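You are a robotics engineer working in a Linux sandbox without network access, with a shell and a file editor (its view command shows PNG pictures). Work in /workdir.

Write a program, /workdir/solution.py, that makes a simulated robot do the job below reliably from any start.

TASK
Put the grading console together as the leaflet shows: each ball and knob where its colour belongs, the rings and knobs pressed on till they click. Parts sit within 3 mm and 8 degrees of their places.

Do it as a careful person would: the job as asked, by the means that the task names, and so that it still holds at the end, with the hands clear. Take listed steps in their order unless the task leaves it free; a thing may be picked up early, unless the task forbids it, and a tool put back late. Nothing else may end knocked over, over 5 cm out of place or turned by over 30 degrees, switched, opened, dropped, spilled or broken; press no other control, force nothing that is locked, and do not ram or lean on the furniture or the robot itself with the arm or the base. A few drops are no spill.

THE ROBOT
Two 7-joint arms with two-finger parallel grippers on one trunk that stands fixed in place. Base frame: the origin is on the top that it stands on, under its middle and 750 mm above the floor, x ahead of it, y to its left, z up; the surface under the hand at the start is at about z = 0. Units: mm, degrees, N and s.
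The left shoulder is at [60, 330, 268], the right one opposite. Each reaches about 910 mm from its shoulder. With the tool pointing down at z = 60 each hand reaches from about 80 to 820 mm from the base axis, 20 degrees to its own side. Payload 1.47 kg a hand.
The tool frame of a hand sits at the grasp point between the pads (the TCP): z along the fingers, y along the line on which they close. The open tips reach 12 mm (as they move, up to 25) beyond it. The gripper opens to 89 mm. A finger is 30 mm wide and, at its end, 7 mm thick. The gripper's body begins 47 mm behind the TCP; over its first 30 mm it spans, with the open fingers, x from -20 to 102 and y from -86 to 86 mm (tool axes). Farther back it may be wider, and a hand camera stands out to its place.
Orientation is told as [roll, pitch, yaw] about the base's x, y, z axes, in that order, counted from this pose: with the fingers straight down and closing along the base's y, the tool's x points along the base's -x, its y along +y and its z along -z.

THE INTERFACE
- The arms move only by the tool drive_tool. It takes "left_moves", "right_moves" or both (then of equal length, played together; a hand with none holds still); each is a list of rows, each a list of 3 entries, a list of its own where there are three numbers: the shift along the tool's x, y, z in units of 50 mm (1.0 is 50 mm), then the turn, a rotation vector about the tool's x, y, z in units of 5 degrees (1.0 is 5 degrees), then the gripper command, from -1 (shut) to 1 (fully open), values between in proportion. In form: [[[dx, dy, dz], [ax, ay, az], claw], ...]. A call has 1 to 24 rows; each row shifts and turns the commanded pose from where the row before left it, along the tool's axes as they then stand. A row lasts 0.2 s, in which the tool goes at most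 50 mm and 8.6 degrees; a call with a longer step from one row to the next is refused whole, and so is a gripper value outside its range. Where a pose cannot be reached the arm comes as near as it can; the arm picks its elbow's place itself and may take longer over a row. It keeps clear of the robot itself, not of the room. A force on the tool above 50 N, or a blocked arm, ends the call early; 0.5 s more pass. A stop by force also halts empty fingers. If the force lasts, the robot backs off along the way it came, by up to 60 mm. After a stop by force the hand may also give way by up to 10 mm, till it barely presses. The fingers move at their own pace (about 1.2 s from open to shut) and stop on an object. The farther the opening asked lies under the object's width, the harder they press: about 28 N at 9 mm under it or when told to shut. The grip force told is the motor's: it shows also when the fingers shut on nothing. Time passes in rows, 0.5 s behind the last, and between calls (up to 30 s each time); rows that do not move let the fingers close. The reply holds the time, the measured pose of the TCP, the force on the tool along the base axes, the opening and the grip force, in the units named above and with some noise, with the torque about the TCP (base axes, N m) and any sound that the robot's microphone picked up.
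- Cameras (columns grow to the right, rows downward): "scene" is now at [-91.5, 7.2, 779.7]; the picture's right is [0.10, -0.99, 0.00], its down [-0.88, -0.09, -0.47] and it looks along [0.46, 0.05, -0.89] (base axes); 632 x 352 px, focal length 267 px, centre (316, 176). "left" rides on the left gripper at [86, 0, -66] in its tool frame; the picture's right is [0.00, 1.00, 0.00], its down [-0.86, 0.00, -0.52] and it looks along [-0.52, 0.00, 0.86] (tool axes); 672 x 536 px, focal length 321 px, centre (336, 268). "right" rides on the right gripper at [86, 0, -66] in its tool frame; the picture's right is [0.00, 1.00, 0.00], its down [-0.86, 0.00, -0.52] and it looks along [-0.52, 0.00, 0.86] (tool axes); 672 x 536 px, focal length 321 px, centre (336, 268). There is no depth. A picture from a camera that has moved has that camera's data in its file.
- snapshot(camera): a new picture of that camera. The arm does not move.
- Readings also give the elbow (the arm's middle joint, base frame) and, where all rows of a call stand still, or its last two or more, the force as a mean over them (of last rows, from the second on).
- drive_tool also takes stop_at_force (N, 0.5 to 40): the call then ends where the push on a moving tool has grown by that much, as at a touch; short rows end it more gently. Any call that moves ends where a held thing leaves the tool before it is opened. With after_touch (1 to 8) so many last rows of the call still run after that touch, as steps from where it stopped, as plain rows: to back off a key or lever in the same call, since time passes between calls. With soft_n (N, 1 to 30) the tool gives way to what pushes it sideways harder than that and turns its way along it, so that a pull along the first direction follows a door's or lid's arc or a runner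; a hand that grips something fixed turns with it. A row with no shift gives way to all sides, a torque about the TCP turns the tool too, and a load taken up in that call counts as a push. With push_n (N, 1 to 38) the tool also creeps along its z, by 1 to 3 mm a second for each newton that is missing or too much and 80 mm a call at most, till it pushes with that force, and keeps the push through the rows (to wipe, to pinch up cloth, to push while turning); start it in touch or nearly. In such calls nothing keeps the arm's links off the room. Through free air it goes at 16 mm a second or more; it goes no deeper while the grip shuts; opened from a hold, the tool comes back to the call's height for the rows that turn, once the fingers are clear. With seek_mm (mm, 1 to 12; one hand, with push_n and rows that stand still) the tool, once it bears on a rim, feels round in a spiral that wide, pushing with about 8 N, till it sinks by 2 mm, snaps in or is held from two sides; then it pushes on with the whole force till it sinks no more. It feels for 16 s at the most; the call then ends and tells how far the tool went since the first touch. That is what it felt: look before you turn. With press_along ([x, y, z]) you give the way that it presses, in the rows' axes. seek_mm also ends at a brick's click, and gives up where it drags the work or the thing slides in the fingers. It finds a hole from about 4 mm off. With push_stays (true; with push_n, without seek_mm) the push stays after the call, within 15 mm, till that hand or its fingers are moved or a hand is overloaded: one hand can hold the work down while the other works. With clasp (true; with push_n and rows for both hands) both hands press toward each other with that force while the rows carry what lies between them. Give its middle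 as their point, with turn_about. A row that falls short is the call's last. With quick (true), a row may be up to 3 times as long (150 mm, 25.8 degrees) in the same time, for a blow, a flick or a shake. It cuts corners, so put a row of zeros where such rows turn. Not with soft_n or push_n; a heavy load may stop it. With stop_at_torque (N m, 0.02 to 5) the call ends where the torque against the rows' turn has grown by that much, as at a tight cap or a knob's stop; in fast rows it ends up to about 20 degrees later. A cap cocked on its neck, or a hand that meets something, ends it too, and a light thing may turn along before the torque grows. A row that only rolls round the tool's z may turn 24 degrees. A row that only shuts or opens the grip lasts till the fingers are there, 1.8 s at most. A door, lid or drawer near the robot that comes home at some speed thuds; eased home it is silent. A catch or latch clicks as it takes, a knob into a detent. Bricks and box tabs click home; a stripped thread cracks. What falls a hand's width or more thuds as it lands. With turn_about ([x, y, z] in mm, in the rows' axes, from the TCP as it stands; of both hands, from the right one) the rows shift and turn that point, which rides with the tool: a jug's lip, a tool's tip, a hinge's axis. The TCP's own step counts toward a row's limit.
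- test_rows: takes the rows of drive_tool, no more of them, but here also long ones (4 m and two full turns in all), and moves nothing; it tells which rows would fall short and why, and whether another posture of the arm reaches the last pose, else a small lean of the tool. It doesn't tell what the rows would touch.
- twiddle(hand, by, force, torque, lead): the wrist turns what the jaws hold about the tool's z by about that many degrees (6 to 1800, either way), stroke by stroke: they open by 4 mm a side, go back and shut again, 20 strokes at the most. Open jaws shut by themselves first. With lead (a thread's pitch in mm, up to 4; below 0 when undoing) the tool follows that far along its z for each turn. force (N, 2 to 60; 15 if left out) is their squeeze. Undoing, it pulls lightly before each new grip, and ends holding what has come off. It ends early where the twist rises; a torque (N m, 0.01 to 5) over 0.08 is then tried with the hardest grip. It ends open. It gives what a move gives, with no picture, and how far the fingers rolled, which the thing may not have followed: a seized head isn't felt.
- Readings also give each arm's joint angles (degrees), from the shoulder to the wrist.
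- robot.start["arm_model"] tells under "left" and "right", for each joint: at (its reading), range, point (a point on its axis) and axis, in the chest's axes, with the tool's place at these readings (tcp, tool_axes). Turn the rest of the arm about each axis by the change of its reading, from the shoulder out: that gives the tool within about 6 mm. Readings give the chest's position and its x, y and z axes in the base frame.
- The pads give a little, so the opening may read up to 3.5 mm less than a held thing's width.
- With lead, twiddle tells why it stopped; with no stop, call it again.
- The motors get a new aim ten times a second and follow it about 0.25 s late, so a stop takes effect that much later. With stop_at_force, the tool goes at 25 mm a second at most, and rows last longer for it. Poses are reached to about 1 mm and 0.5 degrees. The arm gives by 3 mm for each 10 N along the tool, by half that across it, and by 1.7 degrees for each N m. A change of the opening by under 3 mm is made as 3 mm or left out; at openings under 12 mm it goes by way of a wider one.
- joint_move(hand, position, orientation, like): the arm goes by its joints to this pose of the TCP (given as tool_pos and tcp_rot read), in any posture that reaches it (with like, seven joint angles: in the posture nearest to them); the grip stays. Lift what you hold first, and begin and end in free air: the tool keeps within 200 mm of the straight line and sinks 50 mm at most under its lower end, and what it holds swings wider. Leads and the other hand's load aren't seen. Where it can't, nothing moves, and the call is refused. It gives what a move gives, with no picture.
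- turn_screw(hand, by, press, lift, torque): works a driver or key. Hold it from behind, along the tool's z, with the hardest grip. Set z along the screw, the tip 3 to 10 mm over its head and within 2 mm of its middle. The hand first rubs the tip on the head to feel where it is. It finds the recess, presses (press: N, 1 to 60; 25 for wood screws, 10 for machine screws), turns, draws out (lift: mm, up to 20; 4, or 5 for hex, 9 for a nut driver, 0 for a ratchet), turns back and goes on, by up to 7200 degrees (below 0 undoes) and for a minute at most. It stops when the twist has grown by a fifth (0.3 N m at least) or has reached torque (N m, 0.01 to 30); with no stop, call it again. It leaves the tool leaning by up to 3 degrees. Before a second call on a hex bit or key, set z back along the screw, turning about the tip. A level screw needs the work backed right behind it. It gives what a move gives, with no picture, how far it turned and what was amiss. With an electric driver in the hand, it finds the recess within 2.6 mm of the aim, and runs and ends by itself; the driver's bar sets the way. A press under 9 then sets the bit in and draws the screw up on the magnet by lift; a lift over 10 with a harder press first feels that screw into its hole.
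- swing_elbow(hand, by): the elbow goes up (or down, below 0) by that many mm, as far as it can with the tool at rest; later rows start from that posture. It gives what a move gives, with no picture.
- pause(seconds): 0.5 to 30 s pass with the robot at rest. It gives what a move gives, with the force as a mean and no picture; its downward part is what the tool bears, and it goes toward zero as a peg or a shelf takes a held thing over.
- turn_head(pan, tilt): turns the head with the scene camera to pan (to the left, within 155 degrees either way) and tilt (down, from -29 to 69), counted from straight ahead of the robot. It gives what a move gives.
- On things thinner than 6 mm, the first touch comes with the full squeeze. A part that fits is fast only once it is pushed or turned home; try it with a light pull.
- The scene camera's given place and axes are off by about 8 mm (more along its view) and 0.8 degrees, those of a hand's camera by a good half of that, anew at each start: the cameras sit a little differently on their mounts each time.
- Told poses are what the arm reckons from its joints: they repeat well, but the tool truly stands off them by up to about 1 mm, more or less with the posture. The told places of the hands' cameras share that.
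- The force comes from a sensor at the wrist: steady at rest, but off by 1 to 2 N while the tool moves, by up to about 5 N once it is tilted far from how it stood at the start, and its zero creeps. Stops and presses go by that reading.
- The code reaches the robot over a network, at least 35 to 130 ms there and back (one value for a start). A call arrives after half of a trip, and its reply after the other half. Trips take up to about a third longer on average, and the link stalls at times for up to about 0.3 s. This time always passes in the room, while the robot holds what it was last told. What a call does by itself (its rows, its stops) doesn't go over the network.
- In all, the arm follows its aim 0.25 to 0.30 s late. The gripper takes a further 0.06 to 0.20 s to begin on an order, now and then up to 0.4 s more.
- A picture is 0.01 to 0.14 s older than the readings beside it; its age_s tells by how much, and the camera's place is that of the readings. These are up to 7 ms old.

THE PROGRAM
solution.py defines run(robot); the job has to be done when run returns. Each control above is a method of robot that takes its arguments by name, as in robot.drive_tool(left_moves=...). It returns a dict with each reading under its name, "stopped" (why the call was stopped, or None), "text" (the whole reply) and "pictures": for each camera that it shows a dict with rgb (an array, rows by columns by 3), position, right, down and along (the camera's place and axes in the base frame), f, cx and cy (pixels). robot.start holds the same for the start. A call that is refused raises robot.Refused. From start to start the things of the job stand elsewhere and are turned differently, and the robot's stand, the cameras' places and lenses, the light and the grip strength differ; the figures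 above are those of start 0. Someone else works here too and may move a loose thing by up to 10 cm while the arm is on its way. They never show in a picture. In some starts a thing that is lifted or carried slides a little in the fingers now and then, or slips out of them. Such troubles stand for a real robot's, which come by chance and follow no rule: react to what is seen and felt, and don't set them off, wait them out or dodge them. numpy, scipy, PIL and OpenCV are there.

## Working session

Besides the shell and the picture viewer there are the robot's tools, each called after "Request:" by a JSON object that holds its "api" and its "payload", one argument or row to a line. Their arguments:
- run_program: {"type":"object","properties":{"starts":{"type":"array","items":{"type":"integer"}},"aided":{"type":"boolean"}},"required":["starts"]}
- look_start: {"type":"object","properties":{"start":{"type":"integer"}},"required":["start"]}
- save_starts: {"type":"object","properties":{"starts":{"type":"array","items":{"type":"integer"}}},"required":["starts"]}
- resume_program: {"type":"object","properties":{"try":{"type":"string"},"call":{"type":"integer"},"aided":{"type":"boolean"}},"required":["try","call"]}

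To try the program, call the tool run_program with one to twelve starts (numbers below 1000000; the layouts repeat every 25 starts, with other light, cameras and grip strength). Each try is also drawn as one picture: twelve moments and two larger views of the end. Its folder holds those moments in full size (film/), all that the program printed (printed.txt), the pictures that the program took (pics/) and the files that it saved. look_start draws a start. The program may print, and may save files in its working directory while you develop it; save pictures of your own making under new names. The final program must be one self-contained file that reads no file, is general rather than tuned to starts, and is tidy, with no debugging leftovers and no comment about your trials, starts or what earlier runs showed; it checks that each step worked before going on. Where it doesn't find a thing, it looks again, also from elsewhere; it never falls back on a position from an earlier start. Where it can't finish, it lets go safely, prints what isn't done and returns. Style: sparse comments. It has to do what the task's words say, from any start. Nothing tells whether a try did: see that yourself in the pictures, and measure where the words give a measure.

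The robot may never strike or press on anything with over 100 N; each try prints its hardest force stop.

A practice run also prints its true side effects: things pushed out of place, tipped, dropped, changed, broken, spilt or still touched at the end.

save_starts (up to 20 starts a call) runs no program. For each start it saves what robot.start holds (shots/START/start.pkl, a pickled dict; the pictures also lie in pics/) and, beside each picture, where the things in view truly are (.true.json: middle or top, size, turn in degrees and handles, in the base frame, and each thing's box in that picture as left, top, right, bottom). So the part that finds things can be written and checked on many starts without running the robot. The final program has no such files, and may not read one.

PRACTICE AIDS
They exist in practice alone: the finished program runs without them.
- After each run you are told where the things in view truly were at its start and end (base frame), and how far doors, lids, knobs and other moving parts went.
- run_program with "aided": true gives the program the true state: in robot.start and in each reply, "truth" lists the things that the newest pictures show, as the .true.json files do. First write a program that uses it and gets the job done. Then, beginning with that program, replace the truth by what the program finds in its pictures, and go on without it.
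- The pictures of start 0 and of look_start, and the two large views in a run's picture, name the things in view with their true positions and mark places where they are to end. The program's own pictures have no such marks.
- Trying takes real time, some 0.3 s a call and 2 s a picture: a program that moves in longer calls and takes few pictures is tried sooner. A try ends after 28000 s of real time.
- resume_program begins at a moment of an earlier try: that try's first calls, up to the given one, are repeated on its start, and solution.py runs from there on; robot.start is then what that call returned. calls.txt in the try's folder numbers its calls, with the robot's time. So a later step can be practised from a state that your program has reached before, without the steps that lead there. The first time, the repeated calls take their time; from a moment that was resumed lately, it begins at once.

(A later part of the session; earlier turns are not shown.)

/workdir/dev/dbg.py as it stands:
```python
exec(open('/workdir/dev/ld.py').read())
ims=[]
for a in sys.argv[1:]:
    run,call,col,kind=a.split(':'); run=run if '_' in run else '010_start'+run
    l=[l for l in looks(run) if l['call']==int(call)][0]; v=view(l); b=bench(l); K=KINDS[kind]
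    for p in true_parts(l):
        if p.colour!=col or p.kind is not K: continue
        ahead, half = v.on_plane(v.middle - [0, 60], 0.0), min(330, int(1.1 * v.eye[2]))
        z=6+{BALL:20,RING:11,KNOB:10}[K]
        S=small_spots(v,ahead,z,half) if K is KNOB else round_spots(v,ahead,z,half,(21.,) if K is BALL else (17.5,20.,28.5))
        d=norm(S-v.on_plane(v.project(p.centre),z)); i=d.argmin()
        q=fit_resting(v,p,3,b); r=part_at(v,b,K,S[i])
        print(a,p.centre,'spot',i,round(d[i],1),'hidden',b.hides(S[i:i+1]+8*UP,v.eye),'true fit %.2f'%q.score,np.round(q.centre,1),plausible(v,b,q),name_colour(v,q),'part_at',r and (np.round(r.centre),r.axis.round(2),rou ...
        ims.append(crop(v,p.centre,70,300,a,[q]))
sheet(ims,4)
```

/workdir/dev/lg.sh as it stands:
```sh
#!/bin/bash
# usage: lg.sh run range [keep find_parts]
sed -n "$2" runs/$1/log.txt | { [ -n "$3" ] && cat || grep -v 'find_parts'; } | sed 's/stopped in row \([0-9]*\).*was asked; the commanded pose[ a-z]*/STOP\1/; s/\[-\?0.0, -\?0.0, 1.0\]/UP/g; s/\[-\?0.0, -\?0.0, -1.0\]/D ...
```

Request:
{"api": "run_program", "payload": {
  "starts": [200,202,205,207,208,210,211,214,216,218,219,221],
  "aided": true
}}

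```text
start 200: the program ran to its end; ended at 500 s after 280 calls; force stops 0; side effects: none; picture: runs/011_start200/film.png
truly, at the start (base frame, mm): blue trackball middle [299.0, 293.0, 31.0], turned -171.0 degrees; grey trackball middle [236.0, 190.0, 31.0], turned 89.0 degrees; orange trackball middle [503.0, 299.0, 31.0], turned -107.0 degrees; trackball ring middle [177.0, -285.0, 12.0], turned -141.0 degrees; trackball ring middle [269.0, -324.0, 17.0], turned 89.0 degrees; trackball ring middle [432.0, -313.0, 17.0], turned -24.0 degrees; red encoder knob middle [343.0, -248.0, 21.0], turned -164.0 degrees; green encoder knob middle [454.0, 277.0, 21.0], turned 5.0 degrees; blue encoder knob middle [246.0, -207.0, 21.0], turned 80.0 degrees; yellow encoder knob middle [183.0, 9.0, 10.0], turned -90.0 degrees; white encoder knob middle [224.0, -132.0, 21.0], turned -88.0 degrees; grading console leaflet middle [616.0, -20.0, 144.0], turned -90.0 degrees; grading console body middle [360.0, -20.0, 36.0], turned -90.0 degrees; grading console kit board middle [455.0, -20.0, 8.0], turned -90.0 degrees
truly, at the end (base frame, mm): blue trackball middle [330.0, 88.0, 45.0], turned -82.0 degrees; grey trackball middle [330.0, -20.0, 45.0], turned 90.0 degrees; orange trackball middle [330.0, -128.0, 45.0], turned -155.0 degrees; trackball ring middle [330.0, -128.0, 53.0], turned -112.0 degrees; trackball ring middle [330.0, -20.0, 53.0], turned -32.0 degrees; trackball ring middle [330.0, 88.0, 53.0], turned -84.0 degrees; red encoder knob middle [403.0, 108.0, 60.0], turned -148.0 degrees; green encoder knob middle [403.0, 44.0, 60.0], turned 141.0 degrees; blue encoder knob middle [403.0, -20.0, 60.0], turned 96.0 degrees;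 yellow encoder knob middle [403.0, -84.0, 60.0], turned 89.0 degrees; white encoder knob middle [403.0, -148.0, 60.0], turned -72.0 degrees
[97] silver ring at y = 0 on the console: joint_move was refused: it found no way there; nothing moved
[110] silver ring at y = 0 on the console: joint_move was refused: it found no way there; nothing moved
[116] silver ring at y = 0 on the console: the hand met something on its way down
[278] The console is put together.
calls 278 looks 56 seeks 0 real 1390 cpu 83

start 202: the program ran to its end; ended at 641 s after 346 calls; force stops 0; side effects: none; picture: runs/011_start202/film.png
truly, at the start (base frame, mm): blue trackball middle [434.0, 303.0, 31.0], turned -99.0 degrees; grey trackball middle [508.0, 317.0, 31.0], turned -141.0 degrees; orange trackball middle [490.0, 226.0, 31.0], turned -3.0 degrees; trackball ring middle [185.0, -224.0, 14.0], turned 54.0 degrees; trackball ring middle [360.0, -260.0, 17.0], turned -131.0 degrees; trackball ring middle [469.0, -370.0, 14.0], turned -12.0 degrees; red encoder knob middle [180.0, -301.0, 11.0], turned -87.0 degrees; green encoder knob middle [483.0, -6.0, 21.0], turned -29.0 degrees; blue encoder knob middle [151.0, -86.0, 10.0], turned -130.0 degrees; yellow encoder knob middle [237.0, -95.0, 21.0], turned -17.0 degrees; white encoder knob middle [164.0, -159.0, 11.0], turned 96.0 degrees; grading console body middle [360.0, -20.0, 36.0], turned -90.0 degrees; grading console leaflet middle [616.0, -20.0, 144.0], turned -90.0 degrees; grading console kit board middle [455.0, -20.0, 8.0], turned -90.0 degrees
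truly, at the end (base frame, mm): blue trackball middle [330.0, 88.0, 45.0], turned -89.0 degrees; grey trackball middle [330.0, -20.0, 45.0], turned 162.0 degrees; orange trackball middle [330.0, -128.0, 45.0], turned -54.0 degrees; trackball ring middle [330.0, -128.0, 53.0], turned 172.0 degrees; trackball ring middle [330.0, 88.0, 53.0], turned 153.0 degrees; trackball ring middle [330.0, -20.0, 53.0], turned 46.0 degrees; red encoder knob middle [403.0, 108.0, 60.0], turned -103.0 degrees; green encoder knob middle [403.0, 44.0, 60.0], turned -26.0 degrees; blue encoder knob middle [403.0, -20.0, 60.0], turned -71.0 degrees; yellow encoder knob middle [403.0, -84.0, 60.0], turned 14.0 degrees; white encoder knob middle [403.0, -148.0, 60.0], turned 65.0 degrees
[174] red knob at y = 128 on the console: it slipped out of the fingers
[346] The console is put together.
calls 346 looks 73 seeks 1 real 1755 cpu 104

start 205: the program ran to its end; ended at 483 s after 274 calls; force stops 0; side effects: none; picture: runs/011_start205/film.png
truly, at the start (base frame, mm): blue trackball middle [203.0, 124.0, 31.0], turned 159.0 degrees; grey trackball middle [436.0, 191.0, 31.0], turned 119.0 degrees; orange trackball middle [216.0, 240.0, 31.0], turned 59.0 degrees; trackball ring middle [218.0, -141.0, 17.0], turned -108.0 degrees; trackball ring middle [431.0, -366.0, 15.0], turned -165.0 degrees; trackball ring middle [417.0, -280.0, 17.0], turned -177.0 degrees; red encoder knob middle [284.0, -251.0, 21.0], turned 135.0 degrees; green encoder knob middle [367.0, 348.0, 11.0], turned 180.0 degrees; blue encoder knob middle [295.0, -354.0, 21.0], turned -67.0 degrees; yellow encoder knob middle [173.0, -24.0, 10.0], turned 23.0 degrees; white encoder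 knob middle [142.0, -206.0, 10.0], turned -99.0 degrees; grading console body middle [360.0, -20.0, 36.0], turned -90.0 degrees; grading console kit board middle [455.0, -20.0, 8.0], turned -90.0 degrees; grading console leaflet middle [616.0, -20.0, 144.0], turned -90.0 degrees
truly, at the end (base frame, mm): blue trackball middle [330.0, 88.0, 45.0], turned 159.0 degrees; grey trackball middle [330.0, -20.0, 45.0], turned -166.0 degrees; orange trackball middle [330.0, -128.0, 45.0], turned 45.0 degrees; trackball ring middle [330.0, 88.0, 53.0], turned -93.0 degrees; trackball ring middle [330.0, -128.0, 53.0], turned -104.0 degrees; trackball ring middle [330.0, -20.0, 53.0], turned -132.0 degrees; red encoder knob middle [403.0, 108.0, 60.0], turned 151.0 degrees; green encoder knob middle [403.0, 44.0, 60.0], turned 19.0 degrees; blue encoder knob middle [403.0, -20.0, 60.0], turned -46.0 degrees; yellow encoder knob middle [403.0, -84.0, 60.0], turned -157.0 degrees; white encoder knob middle [403.0, -148.0, 60.0], turned 7.0 degrees
[210] blue knob at y = 0 on the console: the fingers did not close on it
[274] The console is put together.
calls 274 looks 54 seeks 1 real 1316 cpu 71

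start 207: the program ran to its end; ended at 469 s after 262 calls; force stops 0; side effects: none; picture: runs/011_start207/film.png
truly, at the start (base frame, mm): blue trackball middle [456.0, 276.0, 31.0], turned 163.0 degrees; grey trackball middle [483.0, 35.0, 31.0], turned 177.0 degrees; orange trackball middle [225.0, 232.0, 31.0], turned -47.0 degrees; trackball ring middle [111.0, 10.0, 6.0], turned -127.0 degrees; trackball ring middle [357.0, -247.0, 17.0], turned -10.0 degrees; trackball ring middle [346.0, -346.0, 17.0], turned -173.0 degrees; red encoder knob middle [455.0, -226.0, 21.0], turned -111.0 degrees; green encoder knob middle [388.0, 218.0, 21.0], turned 36.0 degrees; blue encoder knob middle [257.0, -385.0, 11.0], turned 179.0 degrees; yellow encoder knob middle [249.0, -185.0, 21.0], turned 18.0 degrees; white encoder knob middle [196.0, 31.0, 21.0], turned -149.0 degrees; grading console body middle [360.0, -20.0, 36.0], turned -90.0 degrees; grading console kit board middle [455.0, -20.0, 8.0], turned -90.0 degrees; grading console leaflet middle [616.0, -20.0, 144.0], turned -90.0 degrees
truly, at the end (base frame, mm): blue trackball middle [330.0, 88.0, 45.0], turned 162.0 degrees; grey trackball middle [330.0, -20.0, 45.0], turned 161.0 degrees; orange trackball middle [330.0, -128.0, 45.0], turned -79.0 degrees; trackball ring middle [330.0, -128.0, 53.0], turned 53.0 degrees; trackball ring middle [330.0, -20.0, 53.0], turned 34.0 degrees; trackball ring middle [330.0, 88.0, 53.0], turned 129.0 degrees; red encoder knob middle [403.0, 108.0, 60.0], turned -67.0 degrees; green encoder knob middle [403.0, 44.0, 60.0], turned -10.0 degrees; blue encoder knob middle [403.0, -20.0, 60.0], turned -66.0 degrees; yellow encoder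 knob middle [403.0, -84.0, 60.0], turned 19.0 degrees; white encoder knob middle [403.0, -148.0, 60.0], turned -178.0 degrees
[262] The console is put together.
calls 262 looks 51 seeks 0 real 1246 cpu 66

start 208: the program ran to its end; ended at 409 s after 250 calls; force stops 0; side effects: none; picture: runs/011_start208/film.png
truly, at the start (base frame, mm): blue trackball middle [317.0, 120.0, 31.0], turned -52.0 degrees; grey trackball middle [293.0, 10.0, 31.0], turned -31.0 degrees; orange trackball middle [93.0, -68.0, 31.0], turned 15.0 degrees; trackball ring middle [505.0, -470.0, 17.0], turned 138.0 degrees; trackball ring middle [701.0, -371.0, 17.0], turned -131.0 degrees; trackball ring middle [576.0, -553.0, 6.0], turned -169.0 degrees; red encoder knob middle [476.0, -80.0, 21.0], turned -95.0 degrees; green encoder knob middle [131.0, -114.0, 21.0], turned -75.0 degrees; blue encoder knob middle [466.0, -517.0, 10.0], turned -132.0 degrees; yellow encoder knob middle [438.0, -414.0, 21.0], turned -90.0 degrees; white encoder knob middle [424.0, -462.0, 10.0], turned 83.0 degrees; grading console leaflet middle [591.0, -3.0, 144.0], turned -45.0 degrees; grading console kit board middle [477.0, -117.0, 8.0], turned -45.0 degrees; grading console body middle [410.0, -184.0, 36.0], turned -45.0 degrees
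truly, at the end (base frame, mm): blue trackball middle [313.0, -129.0, 45.0], turned -5.0 degrees; grey trackball middle [389.0, -205.0, 45.0], turned -46.0 degrees; orange trackball middle [465.0, -281.0, 45.0], turned 150.0 degrees; trackball ring middle [313.0, -129.0, 53.0], turned -177.0 degrees; trackball ring middle [465.0, -281.0, 53.0], turned -99.0 degrees; trackball ring middle [389.0, -205.0, 53.0], turned 131.0 degrees; red encoder knob middle [350.0, -63.0, 60.0], turned -119.0 degrees; green encoder knob middle [395.0, -108.0, 60.0], turned -120.0 degrees; blue encoder knob middle [441.0, -153.0, 60.0], turned -87.0 degrees; yellow encoder knob middle [486.0, -199.0, 60.0], turned -61.0 degrees; white encoder knob middle [531.0, -244.0, 60.0], turned 83.0 degrees
[146] red knob at y = 128 on the console: the fingers did not close on it
[250] The console is put together.
calls 250 looks 48 seeks 0 real 1095 cpu 57

start 210: the program ran to its end; ended at 484 s after 274 calls; force stops 0; side effects: none; picture: runs/011_start210/film.png
truly, at the start (base frame, mm): blue trackball middle [279.0, 243.0, 31.0], turned 78.0 degrees; grey trackball middle [274.0, 355.0, 31.0], turned 9.0 degrees; orange trackball middle [436.0, 337.0, 31.0], turned -62.0 degrees; trackball ring middle [54.0, -201.0, 6.0], turned -13.0 degrees; trackball ring middle [377.0, -325.0, 13.0], turned -38.0 degrees; trackball ring middle [394.0, -235.0, 17.0], turned -90.0 degrees; red encoder knob middle [126.0, -8.0, 10.0], turned 50.0 degrees; green encoder knob middle [173.0, 211.0, 21.0], turned -2.0 degrees; blue encoder knob middle [182.0, -146.0, 21.0], turned -143.0 degrees; yellow encoder knob middle [404.0, -170.0, 21.0], turned -18.0 degrees; white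 encoder knob middle [325.0, -186.0, 21.0], turned 1.0 degrees; grading console leaflet middle [566.0, 30.0, 144.0], turned -90.0 degrees; grading console body middle [310.0, 30.0, 36.0], turned -90.0 degrees; grading console kit board middle [405.0, 30.0, 8.0], turned -90.0 degrees
truly, at the end (base frame, mm): blue trackball middle [280.0, 138.0, 45.0], turned -161.0 degrees; grey trackball middle [280.0, 30.0, 45.0], turned -36.0 degrees; orange trackball middle [280.0, -78.0, 45.0], turned -123.0 degrees; trackball ring middle [280.0, -78.0, 53.0], turned -55.0 degrees; trackball ring middle [280.0, 138.0, 53.0], turned -115.0 degrees; trackball ring middle [280.0, 30.0, 53.0], turned -46.0 degrees; red encoder knob middle [353.0, 158.0, 60.0], turned -141.0 degrees; green encoder knob middle [353.0, 94.0, 60.0], turned -121.0 degrees; blue encoder knob middle [353.0, 30.0, 60.0], turned -144.0 degrees; yellow encoder knob middle [353.0, -34.0, 60.0], turned 42.0 degrees; white encoder knob middle [353.0, -98.0, 60.0], turned -151.0 degrees
[86] silver ring at y = 108 on the console: it slipped out of the fingers
[155] red knob at y = 128 on the console: it slipped out of the fingers
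[245] white knob at y = -128 on the console: it slipped out of the fingers
[274] The console is put together.
calls 274 looks 53 seeks 0 real 1333 cpu 68

start 211: the program ran to its end; ended at 477 s after 271 calls; force stops 0; side effects: none; picture: runs/011_start211/film.png
truly, at the start (base frame, mm): blue trackball middle [370.0, 216.0, 31.0], turned -76.0 degrees; grey trackball middle [246.0, 310.0, 31.0], turned -10.0 degrees; orange trackball middle [492.0, 226.0, 31.0], turned -113.0 degrees; trackball ring middle [112.0, -191.0, 6.0], turned -27.0 degrees; trackball ring middle [274.0, -259.0, 17.0], turned 4.0 degrees; trackball ring middle [306.0, -369.0, 14.0], turned 47.0 degrees; red encoder knob middle [248.0, 28.0, 21.0], turned -108.0 degrees; green encoder knob middle [345.0, 279.0, 21.0], turned 99.0 degrees; blue encoder knob middle [210.0, -164.0, 21.0], turned -163.0 degrees; yellow encoder knob middle [230.0, -92.0, 21.0], turned -74.0 degrees; white encoder knob middle [167.0, -112.0, 11.0], turned 91.0 degrees; grading console body middle [360.0, -20.0, 36.0], turned -90.0 degrees; grading console leaflet middle [616.0, -20.0, 144.0], turned -90.0 degrees; grading console kit board middle [455.0, -20.0, 8.0], turned -90.0 degrees
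truly, at the end (base frame, mm): blue trackball middle [330.0, 88.0, 45.0], turned -56.0 degrees; grey trackball middle [330.0, -20.0, 45.0], turned -54.0 degrees; orange trackball middle [330.0, -128.0, 45.0], turned -156.0 degrees; trackball ring middle [330.0, -128.0, 53.0], turned -44.0 degrees; trackball ring middle [330.0, -20.0, 53.0], turned 3.0 degrees; trackball ring middle [330.0, 88.0, 53.0], turned -8.0 degrees; red encoder knob middle [403.0, 108.0, 60.0], turned -108.0 degrees; green encoder knob middle [403.0, 44.0, 60.0], turned 147.0 degrees; blue encoder knob middle [403.0, -20.0, 60.0], turned -148.0 degrees; yellow encoder knob middle [403.0, -84.0, 60.0], turned -59.0 degrees; white encoder knob middle [403.0, -148.0, 60.0], turned 34.0 degrees
[86] silver ring at y = 108 on the console: the fingers did not close on it
[271] The console is put together.
calls 271 looks 53 seeks 0 real 1338 cpu 71

start 214: the program ran to its end; ended at 416 s after 247 calls; force stops 0; side effects: none; picture: runs/011_start214/film.png
truly, at the start (base frame, mm): blue trackball middle [317.0, 275.0, 31.0], turned 72.0 degrees; grey trackball middle [451.0, 309.0, 31.0], turned -120.0 degrees; orange trackball middle [166.0, 309.0, 31.0], turned -137.0 degrees; trackball ring middle [280.0, -227.0, 17.0], turned -26.0 degrees; trackball ring middle [207.0, -324.0, 13.0], turned 41.0 degrees; trackball ring middle [127.0, -64.0, 12.0], turned 101.0 degrees; red encoder knob middle [131.0, -171.0, 10.0], turned 122.0 degrees; green encoder knob middle [442.0, 60.0, 21.0], turned 13.0 degrees; blue encoder knob middle [317.0, -292.0, 21.0], turned 10.0 degrees; yellow encoder knob middle [121.0, 58.0, 10.0], turned -4.0 degrees; white encoder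 knob middle [182.0, 122.0, 21.0], turned 167.0 degrees; grading console leaflet middle [566.0, 30.0, 144.0], turned -90.0 degrees; grading console body middle [310.0, 30.0, 36.0], turned -90.0 degrees; grading console kit board middle [405.0, 30.0, 8.0], turned -90.0 degrees
truly, at the end (base frame, mm): blue trackball middle [280.0, 138.0, 45.0], turned -130.0 degrees; grey trackball middle [280.0, 30.0, 45.0], turned -168.0 degrees; orange trackball middle [280.0, -78.0, 45.0], turned 49.0 degrees; trackball ring middle [280.0, 138.0, 53.0], turned -10.0 degrees; trackball ring middle [280.0, -78.0, 53.0], turned -93.0 degrees; trackball ring middle [280.0, 30.0, 53.0], turned -75.0 degrees; red encoder knob middle [353.0, 158.0, 60.0], turned 123.0 degrees; green encoder knob middle [353.0, 94.0, 60.0], turned 14.0 degrees; blue encoder knob middle [353.0, 30.0, 60.0], turned 55.0 degrees; yellow encoder knob middle [353.0, -34.0, 60.0], turned 12.0 degrees; white encoder knob middle [353.0, -98.0, 60.0], turned 137.0 degrees
[67] orange ball at y = -108 on the console: the hand met something on its way down
[247] The console is put together.
calls 247 looks 47 seeks 0 real 1143 cpu 56

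start 216: the program ran to its end; ended at 496 s after 264 calls; force stops 0; side effects: none; picture: runs/011_start216/film.png
truly, at the start (base frame, mm): blue trackball middle [150.0, 203.0, 31.0], turned -178.0 degrees; grey trackball middle [329.0, 279.0, 31.0], turned -173.0 degrees; orange trackball middle [148.0, 121.0, 31.0], turned 77.0 degrees; trackball ring middle [390.0, -372.0, 13.0], turned -165.0 degrees; trackball ring middle [203.0, -368.0, 14.0], turned -115.0 degrees; trackball ring middle [119.0, -243.0, 11.0], turned -98.0 degrees; red encoder knob middle [208.0, -255.0, 21.0], turned 134.0 degrees; green encoder knob middle [432.0, 283.0, 21.0], turned -173.0 degrees; yellow encoder knob middle [94.0, -61.0, 10.0], turned 155.0 degrees; white encoder knob middle [120.0, -125.0, 10.0], turned 71.0 degrees; grading console leaflet middle [566.0, -20.0, 144.0], turned -90.0 degrees; grading console kit board middle [405.0, -20.0, 8.0], turned -90.0 degrees; grading console body middle [310.0, -20.0, 36.0], turned -90.0 degrees
truly, at the end (base frame, mm): blue trackball middle [280.0, 88.0, 45.0], turned 33.0 degrees; grey trackball middle [280.0, -19.0, 45.0], turned 122.0 degrees; orange trackball middle [280.0, -128.0, 45.0], turned 99.0 degrees; trackball ring middle [280.0, 88.0, 53.0], turned -46.0 degrees; trackball ring middle [280.0, -20.0, 53.0], turned -23.0 degrees; trackball ring middle [280.0, -128.0, 53.0], turned 14.0 degrees; red encoder knob middle [353.0, 108.0, 60.0], turned -75.0 degrees; green encoder knob middle [353.0, 44.0, 60.0], turned 126.0 degrees; blue encoder knob middle [353.0, -20.0, 60.0], turned 108.0 degrees; yellow encoder knob middle [353.0, -84.0, 60.0], turned 66.0 degrees; white encoder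 knob middle [353.0, -148.0, 60.0], turned 71.0 degrees
[124] silver ring at y = -108 on the console: there is no room to grasp it
[130] silver ring at y = -108 on the console: there is no room to grasp it
[130] silver ring at y = -108 on the console: joint_move was refused: it found no way there; nothing moved
[136] silver ring at y = -108 on the console: there is no room to grasp it
[263] The console is put together.
calls 263 looks 53 seeks 0 real 1401 cpu 81

start 218: the program ran to its end; ended at 533 s after 308 calls; force stops 0; side effects: none; picture: runs/011_start218/film.png
truly, at the start (base frame, mm): blue trackball middle [504.0, 151.0, 31.0], turned -158.0 degrees; grey trackball middle [235.0, 46.0, 31.0], turned -36.0 degrees; orange trackball middle [483.0, 217.0, 31.0], turned -153.0 degrees; trackball ring middle [232.0, -428.0, 17.0], turned 162.0 degrees; trackball ring middle [379.0, -380.0, 17.0], turned 83.0 degrees; trackball ring middle [453.0, -478.0, 12.0], turned -137.0 degrees; red encoder knob middle [153.0, -102.0, 10.0], turned -159.0 degrees; green encoder knob middle [182.0, 62.0, 11.0], turned -77.0 degrees; blue encoder knob middle [477.0, -205.0, 21.0], turned -69.0 degrees; yellow encoder knob middle [288.0, -345.0, 21.0], turned 170.0 degrees; white encoder knob middle [168.0, -273.0, 11.0], turned -79.0 degrees; grading console body middle [360.0, -120.0, 36.0], turned -90.0 degrees; grading console kit board middle [455.0, -120.0, 8.0], turned -90.0 degrees; grading console leaflet middle [616.0, -120.0, 144.0], turned -90.0 degrees
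truly, at the end (base frame, mm): blue trackball middle [330.0, -12.0, 45.0], turned -172.0 degrees; grey trackball middle [330.0, -119.0, 45.0], turned 114.0 degrees; orange trackball middle [331.0, -228.0, 45.0], turned 160.0 degrees; trackball ring middle [330.0, -228.0, 53.0], turned -137.0 degrees; trackball ring middle [330.0, -12.0, 53.0], turned 99.0 degrees; trackball ring middle [330.0, -120.0, 53.0], turned 148.0 degrees; red encoder knob middle [403.0, 8.0, 60.0], turned 156.0 degrees; green encoder knob middle [403.0, -56.0, 60.0], turned 140.0 degrees; blue encoder knob middle [403.0, -120.0, 60.0], turned -91.0 degrees; yellow encoder knob middle [403.0, -184.0, 60.0], turned -162.0 degrees; white encoder knob middle [403.0, -248.0, 60.0], turned 177.0 degrees
[204] blue knob at y = 0 on the console: the fingers did not close on it
[308] The console is put together.
calls 308 looks 63 seeks 0 real 1565 cpu 92

start 219: the program ran to its end; ended at 498 s after 268 calls; force stops 0; side effects: none; picture: runs/011_start219/film.png
truly, at the start (base frame, mm): blue trackball middle [329.0, 189.0, 31.0], turned 14.0 degrees; grey trackball middle [259.0, 197.0, 31.0], turned -46.0 degrees; orange trackball middle [260.0, 308.0, 31.0], turned -124.0 degrees; trackball ring middle [210.0, -357.0, 15.0], turned -46.0 degrees; trackball ring middle [406.0, -369.0, 14.0], turned 145.0 degrees; trackball ring middle [126.0, -222.0, 6.0], turned -134.0 degrees; red encoder knob middle [132.0, 2.0, 10.0], turned -45.0 degrees; green encoder knob middle [488.0, 40.0, 21.0], turned 107.0 degrees; blue encoder knob middle [238.0, -216.0, 21.0], turned -69.0 degrees; yellow encoder knob middle [404.0, -230.0, 21.0], turned 1.0 degrees; white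 encoder knob middle [139.0, -124.0, 10.0], turned -103.0 degrees; grading console body middle [360.0, -20.0, 36.0], turned -90.0 degrees; grading console leaflet middle [616.0, -20.0, 144.0], turned -90.0 degrees; grading console kit board middle [455.0, -20.0, 8.0], turned -90.0 degrees
truly, at the end (base frame, mm): blue trackball middle [330.0, 88.0, 45.0], turned -16.0 degrees; grey trackball middle [330.0, -20.0, 45.0], turned -76.0 degrees; orange trackball middle [330.0, -128.0, 45.0], turned -64.0 degrees; trackball ring middle [210.0, -357.0, 14.0], turned -46.0 degrees; trackball ring middle [330.0, 88.0, 53.0], turned 83.0 degrees; trackball ring middle [330.0, -20.0, 53.0], turned -58.0 degrees; red encoder knob middle [403.0, 108.0, 60.0], turned 135.0 degrees; green encoder knob middle [403.0, 44.0, 60.0], turned 122.0 degrees; blue encoder knob middle [403.0, -20.0, 60.0], turned -55.0 degrees; yellow encoder knob middle [403.0, -84.0, 60.0], turned 76.0 degrees; white encoder knob middle [403.0, -148.0, 60.0], turned -164.0 degrees; grading console body middle [360.0, -20.0, 36.0], turned -90.0 degrees; grading console kit board middle [455.0, -20.0, 8.0], turned -90.0 degrees
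[98] silver ring at y = 0 on the console: joint_move was refused: it found no way there; nothing moved
[119] silver ring at y = -108 on the console: joint_move was refused: it found no way there; nothing moved
[122] silver ring at y = -108 on the console: it is not where it was
[126] silver ring at y = -108 on the console: it is not where it was
[130] silver ring at y = -108 on the console: it is not where it was
[134] silver ring at y = -108 on the console: it is not where it was
[138] silver ring at y = -108 on the console: it is not where it was
[142] silver ring at y = -108 on the console: it is not where it was
[146] silver ring at y = -108 on the console: it is not where it was
[150] silver ring at y = -108 on the console: it is not where it was
[254] silver ring at y = -108 on the console: it is not where it was
[258] silver ring at y = -108 on the console: it is not where it was
[262] silver ring at y = -108 on the console: it is not where it was
[266] silver ring at y = -108 on the console: it is not where it was
ABORTED
calls 266 looks 65 seeks 0 real 1328 cpu 97

start 221: the program ran to its end; ended at 974 s after 479 calls; force stops 0; side effects: tripod tilt was changed; picture: runs/011_start221/film.png
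truly, at the start (base frame, mm): grey trackball middle [370.0, 505.0, 31.0], turned 135.0 degrees; orange trackball middle [464.0, 476.0, 31.0], turned -115.0 degrees; trackball ring middle [117.0, -21.0, 6.0], turned 47.0 degrees; trackball ring middle [270.0, -127.0, 17.0], turned 41.0 degrees; trackball ring middle [396.0, -169.0, 14.0], turned 174.0 degrees; red encoder knob middle [131.0, 97.0, 10.0], turned 153.0 degrees; blue encoder knob middle [244.0, 235.0, 21.0], turned -56.0 degrees; yellow encoder knob middle [229.0, 22.0, 21.0], turned 128.0 degrees; white encoder knob middle [471.0, 143.0, 21.0], turned 83.0 degrees; grading console leaflet middle [616.0, 180.0, 144.0], turned -90.0 degrees; grading console body middle [360.0, 180.0, 36.0], turned -90.0 degrees; grading console kit board middle [455.0, 180.0, 8.0], turned -90.0 degrees
truly, at the end (base frame, mm): blue trackball middle [330.0, 288.0, 45.0], turned 39.0 degrees; grey trackball middle [330.0, 180.0, 45.0], turned 89.0 degrees; orange trackball middle [330.0, 72.0, 45.0], turned -157.0 degrees; trackball ring middle [330.0, 180.0, 53.0], turned -179.0 degrees; trackball ring middle [330.0, 288.0, 53.0], turned 56.0 degrees; trackball ring middle [330.0, 72.0, 53.0], turned -171.0 degrees; red encoder knob middle [403.0, 308.0, 60.0], turned -132.0 degrees; green encoder knob middle [403.0, 244.0, 60.0], turned -60.0 degrees; blue encoder knob middle [403.0, 180.0, 60.0], turned 125.0 degrees; yellow encoder knob middle [403.0, 116.0, 60.0], turned 159.0 degrees; tripod pan bar middle [139.0, -907.0, 353.0], turned to 17.4 degrees (shut -30.0, open 30.0)
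truly, parts that move: tripod pan bar turns from -30 (shut) to 30 (open) degrees: 0 at the start, 0 to 17.4 on the way, 17.4 at the end
[270] white knob at y = -128 on the console: it is nowhere to be seen
[307] white knob at y = -128 on the console: it is not where it was
[367] white knob at y = -128 on the console: it is nowhere to be seen
[414] white knob at y = -128 on the console: it is not where it was
[418] white knob at y = -128 on the console: it is not where it was
[478] white knob at y = -128 on the console: it is nowhere to be seen
[479] Not done: white knob at y = -128 on the console
calls 479 looks 156 seeks 0 real 2573 cpu 278
```

```bash
cd /workdir; dev/lg.sh 011_start219 '186,205p' 1 220; python3 dev/dbg.py 011_start219:122:silver:ring | cut -c1-250 | grep -v 'fit 0.00'; grep -n 'joint r' runs/011_start221/log.txt | awk -F'[][]' '{split($2,a,","); if (a[2]<-380) print}' | cut -c1-170 | head -12;  grep -n 'stopped' runs/011_start221/log.txt | grep -v 'stop_at_force' | cut -c1-200
```

```text
 119 t222.7 drive r  [328.5,-19.2,116.3] [-0.1,-0.1,0.2] F [0.3,-0.2,-0.6] w 43.9   
==== silver ring at y = -108 on the console
  PLAN line_up right cost 21.2 [206.1,-359.6,36.6] [-111,-82,55,168,54,121,-29] 74.0 silver ring [8,0,20] [-0.26,0,-0.97] s0.64
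!! silver ring at y = -108 on the console: joint_move was refused: it found no way there; nothing moved
  PLAN line_up right cost 28.4 [207.1,-362.3,37.5] [-17,-43,0,168,3,75,-36] 74.0 silver ring [11,0,20] [-0.5,0,-0.87] s0.64
 120 t226.3 joint r  [207,-362.6,128.4] [-14.4,-14.8,-159.7] F [0.6,-0.6,-0.4] w 43.9 [-16,-43,-1,168,2,75,-36]  
 121 t227.8 drive r  [207.1,-362.5,128.4] [-14.4,-14.8,-159.7] F [0.6,-0.5,-0.5] w 74.0   
 122 LOOK line_up
    find_parts blue knob [237.3,-214.9,20.5] UP s0.64 1.4s
!! silver ring at y = -108 on the console: it is not where it was
  PLAN look_at right cost 3.7 [199.9,-416.1,220.7] [-52,-58,0,160,13,90,-133] 0.0 
 123 t232.2 joint r  [200.4,-416.4,220.8] [0.1,18.1,-99.9] F [0.5,1.1,-0.6] w 74.0 [-49,-58,-2,160,12,89,-131]  
 124 LOOK find
    find_parts silver ring [210.1,-355.6,15.2] [-0.17,-0.3,0.94] s0.71 | blue knob [237.6,-214.6,20.5] UP s0.58 1.7s
  PLAN line_up right cost 28.3 [206.7,-362.4,36.7] [-17,-42,0,167,3,76,-37] 74.0 silver ring [11,0,20] [-0.5,0,-0.87] s0.71
 125 t237.1 joint r  [206.5,-362,128.6] [-15,-15.4,-159.3] F [0.6,-0.7,-0.3] w 74.0 [-16,-42,-1,167,2,76,-36]  
 126 LOOK line_up
    find_parts blue knob [237.3,-215,20.5] UP s0.63 1.5s
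!! silver ring at y = -108 on the console: it is not where it was
  PLAN look_at right cost 3.7 [199.4,-416.1,220.7] [-52,-58,0,160,13,90,-133] 0.0 
011_start219:122:silver:ring [ 210. -357.   14.] spot 0 2.7 hidden [False] true fit 0.23 [ 207.4 -359.7   14. ] True silver part_at None local [-151. -338.   14.] half 180 [ 174. -338.    0.]
2: 2 t4.6 joint r  [253.6, -545.2, 308.1] [0.0, -0.1, -91.6] F [0.4, 0.2, -0.1] w 88.8 [-44.0, -38.0, -2.0, 137.0, -2.0, 81.0, -135.0]  
57: 30 t68.9 joint r  [254.6, -545.4, 307.5] [0.2, 0.2, -8.0] F [0.6, -0.1, 0.1] w 88.8 [-49.0, -37.0, 1.0, 136.0, 0.0, 81.0, 140.0]  
358: 231 t415.4 joint r  [254.3, -545.6, 308.3] [0.2, -0.3, -0.8] F [0.3, 0.2, -0.4] w 88.8 [-48.0, -37.0, -0.0, 136.0, 0.0, 81.0, 133.0]  
368: 237 t429.3 joint r  [254.2, -545.3, 308.0] [0.1, -0.2, 5.0] F [0.4, 0.2, -0.4] w 88.8 [-48.0, -38.0, 0.0, 137.0, 0.0, 81.0, 127.0]  
425: 268 t498.3 joint r  [254.5, -546.0, 308.3] [0.0, 0.0, 13.5] F [0.4, 0.0, -0.1] w 88.8 [-48.0, -37.0, 0.0, 136.0, 0.0, 81.0, 118.0]  
478: 290 t547.0 joint r  [254.4, -545.5, 307.8] [0.1, -0.1, 16.9] F [0.1, -0.2, -0.3] w 88.8 [-48.0, -37.0, 0.0, 136.0, 0.0, 81.0, 115.0]  
488: 296 t559.8 joint r  [254.7, -545.8, 307.8] [0.0, 0.1, 24.0] F [0.0, 0.2, 0.0] w 88.8 [-48.0, -37.0, 0.0, 137.0, 0.0, 81.0, 108.0]  
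560: 333 t655.7 joint r  [254.2, -545.1, 307.6] [-0.2, 0.0, 132.6] F [0.2, 0.5, -0.3] w 88.8 [-48.0, -37.0, 0.0, 137.0, 0.0, 81.0, -1.0]  
599: 354 t700.6 joint r  [253.4, -545.6, 307.8] [0.1, -0.2, 15.9] F [-0.1, 0.5, -0.1] w 88.8 [-48.0, -38.0, -0.0, 137.0, 0.0, 81.0, 116.0]  
625: 368 t726.4 joint r  [254.6, -545.3, 307.9] [-0.2, 0.0, 12.5] F [0.1, 0.2, -0.3] w 88.8 [-48.0, -38.0, 0.0, 137.0, 0.0, 81.0, 120.0]  
659: 386 t766.0 joint r  [254.3, -545.8, 308.0] [0.0, 0.1, 16.3] F [-0.1, 0.3, -0.5] w 88.8 [-48.0, -37.0, 0.0, 136.0, 0.0, 81.0, 116.0]  
669: 392 t779.1 joint r  [254.6, -545.2, 308.1] [0.0, 0.1, 24.0] F [-0.2, 0.3, -0.1] w 88.8 [-48.0, -37.0, 0.0, 136.0, 0.0, 81.0, 108.0]  
```

View /workdir/runs/011_start221/film.png

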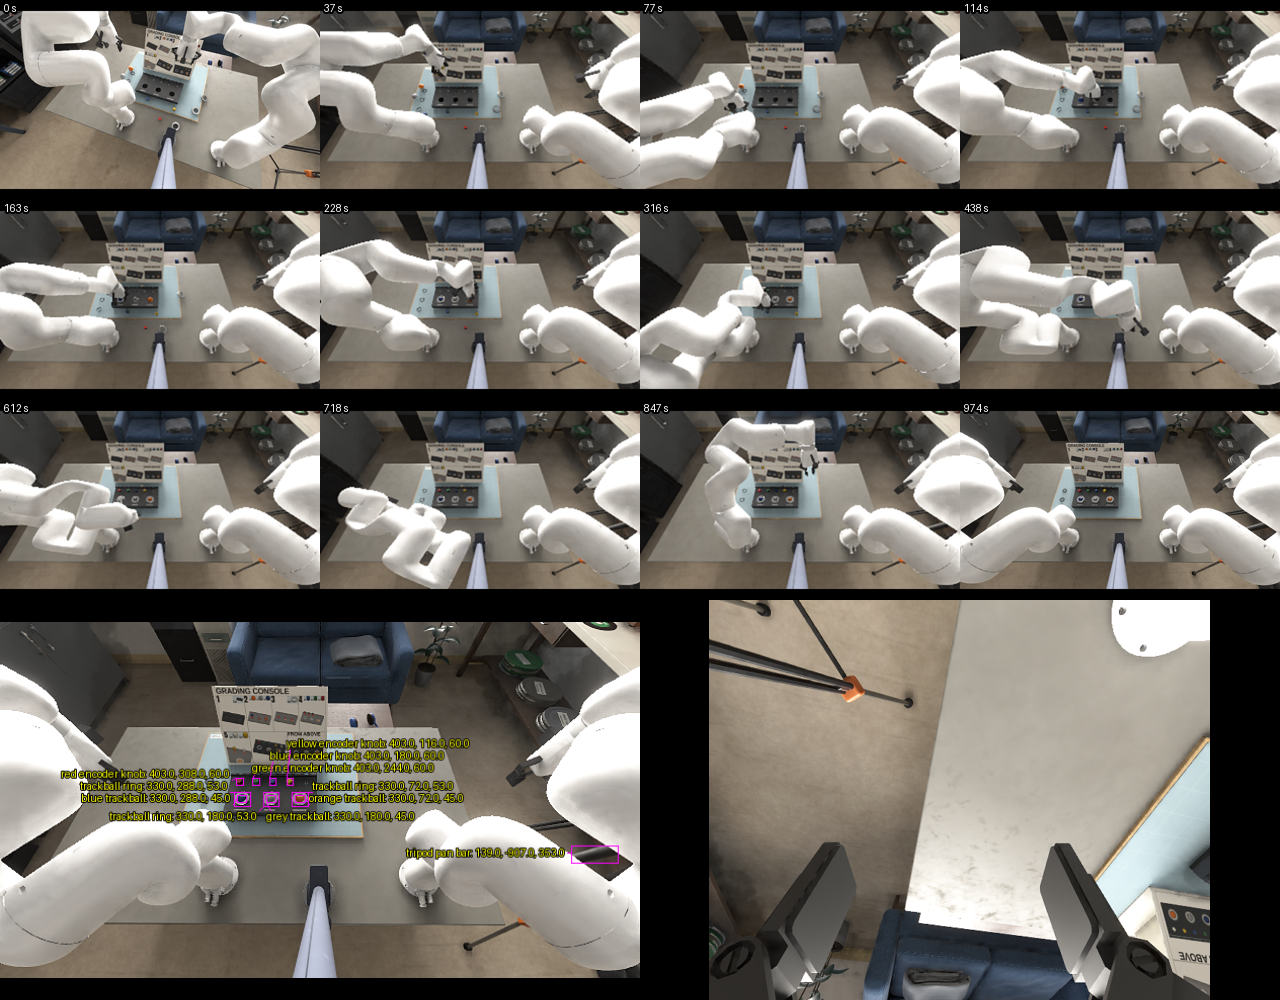

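```bash
cd /workdir; ls; wc -l src/*.py; ls runs | tail -30
```

```text
bak
dev
pics
runs
shots
solution.py
src
start0
  368 src/a_geometry.py
  477 src/b_vision.py
  180 src/c_arm.py
  214 src/d_plan.py
  366 src/e_job.py
 1605 total
005_start0
006_start2
007_start0
007_start2
008_start0
009_start0
010_start100
010_start101
010_start102
010_start104
010_start106
010_start112
010_start113
010_start116
010_start118
010_start120
010_start122
010_start124
011_start200
011_start202
011_start205
011_start207
011_start208
011_start210
011_start211
011_start214
011_start216
011_start218
011_start219
011_start221
```

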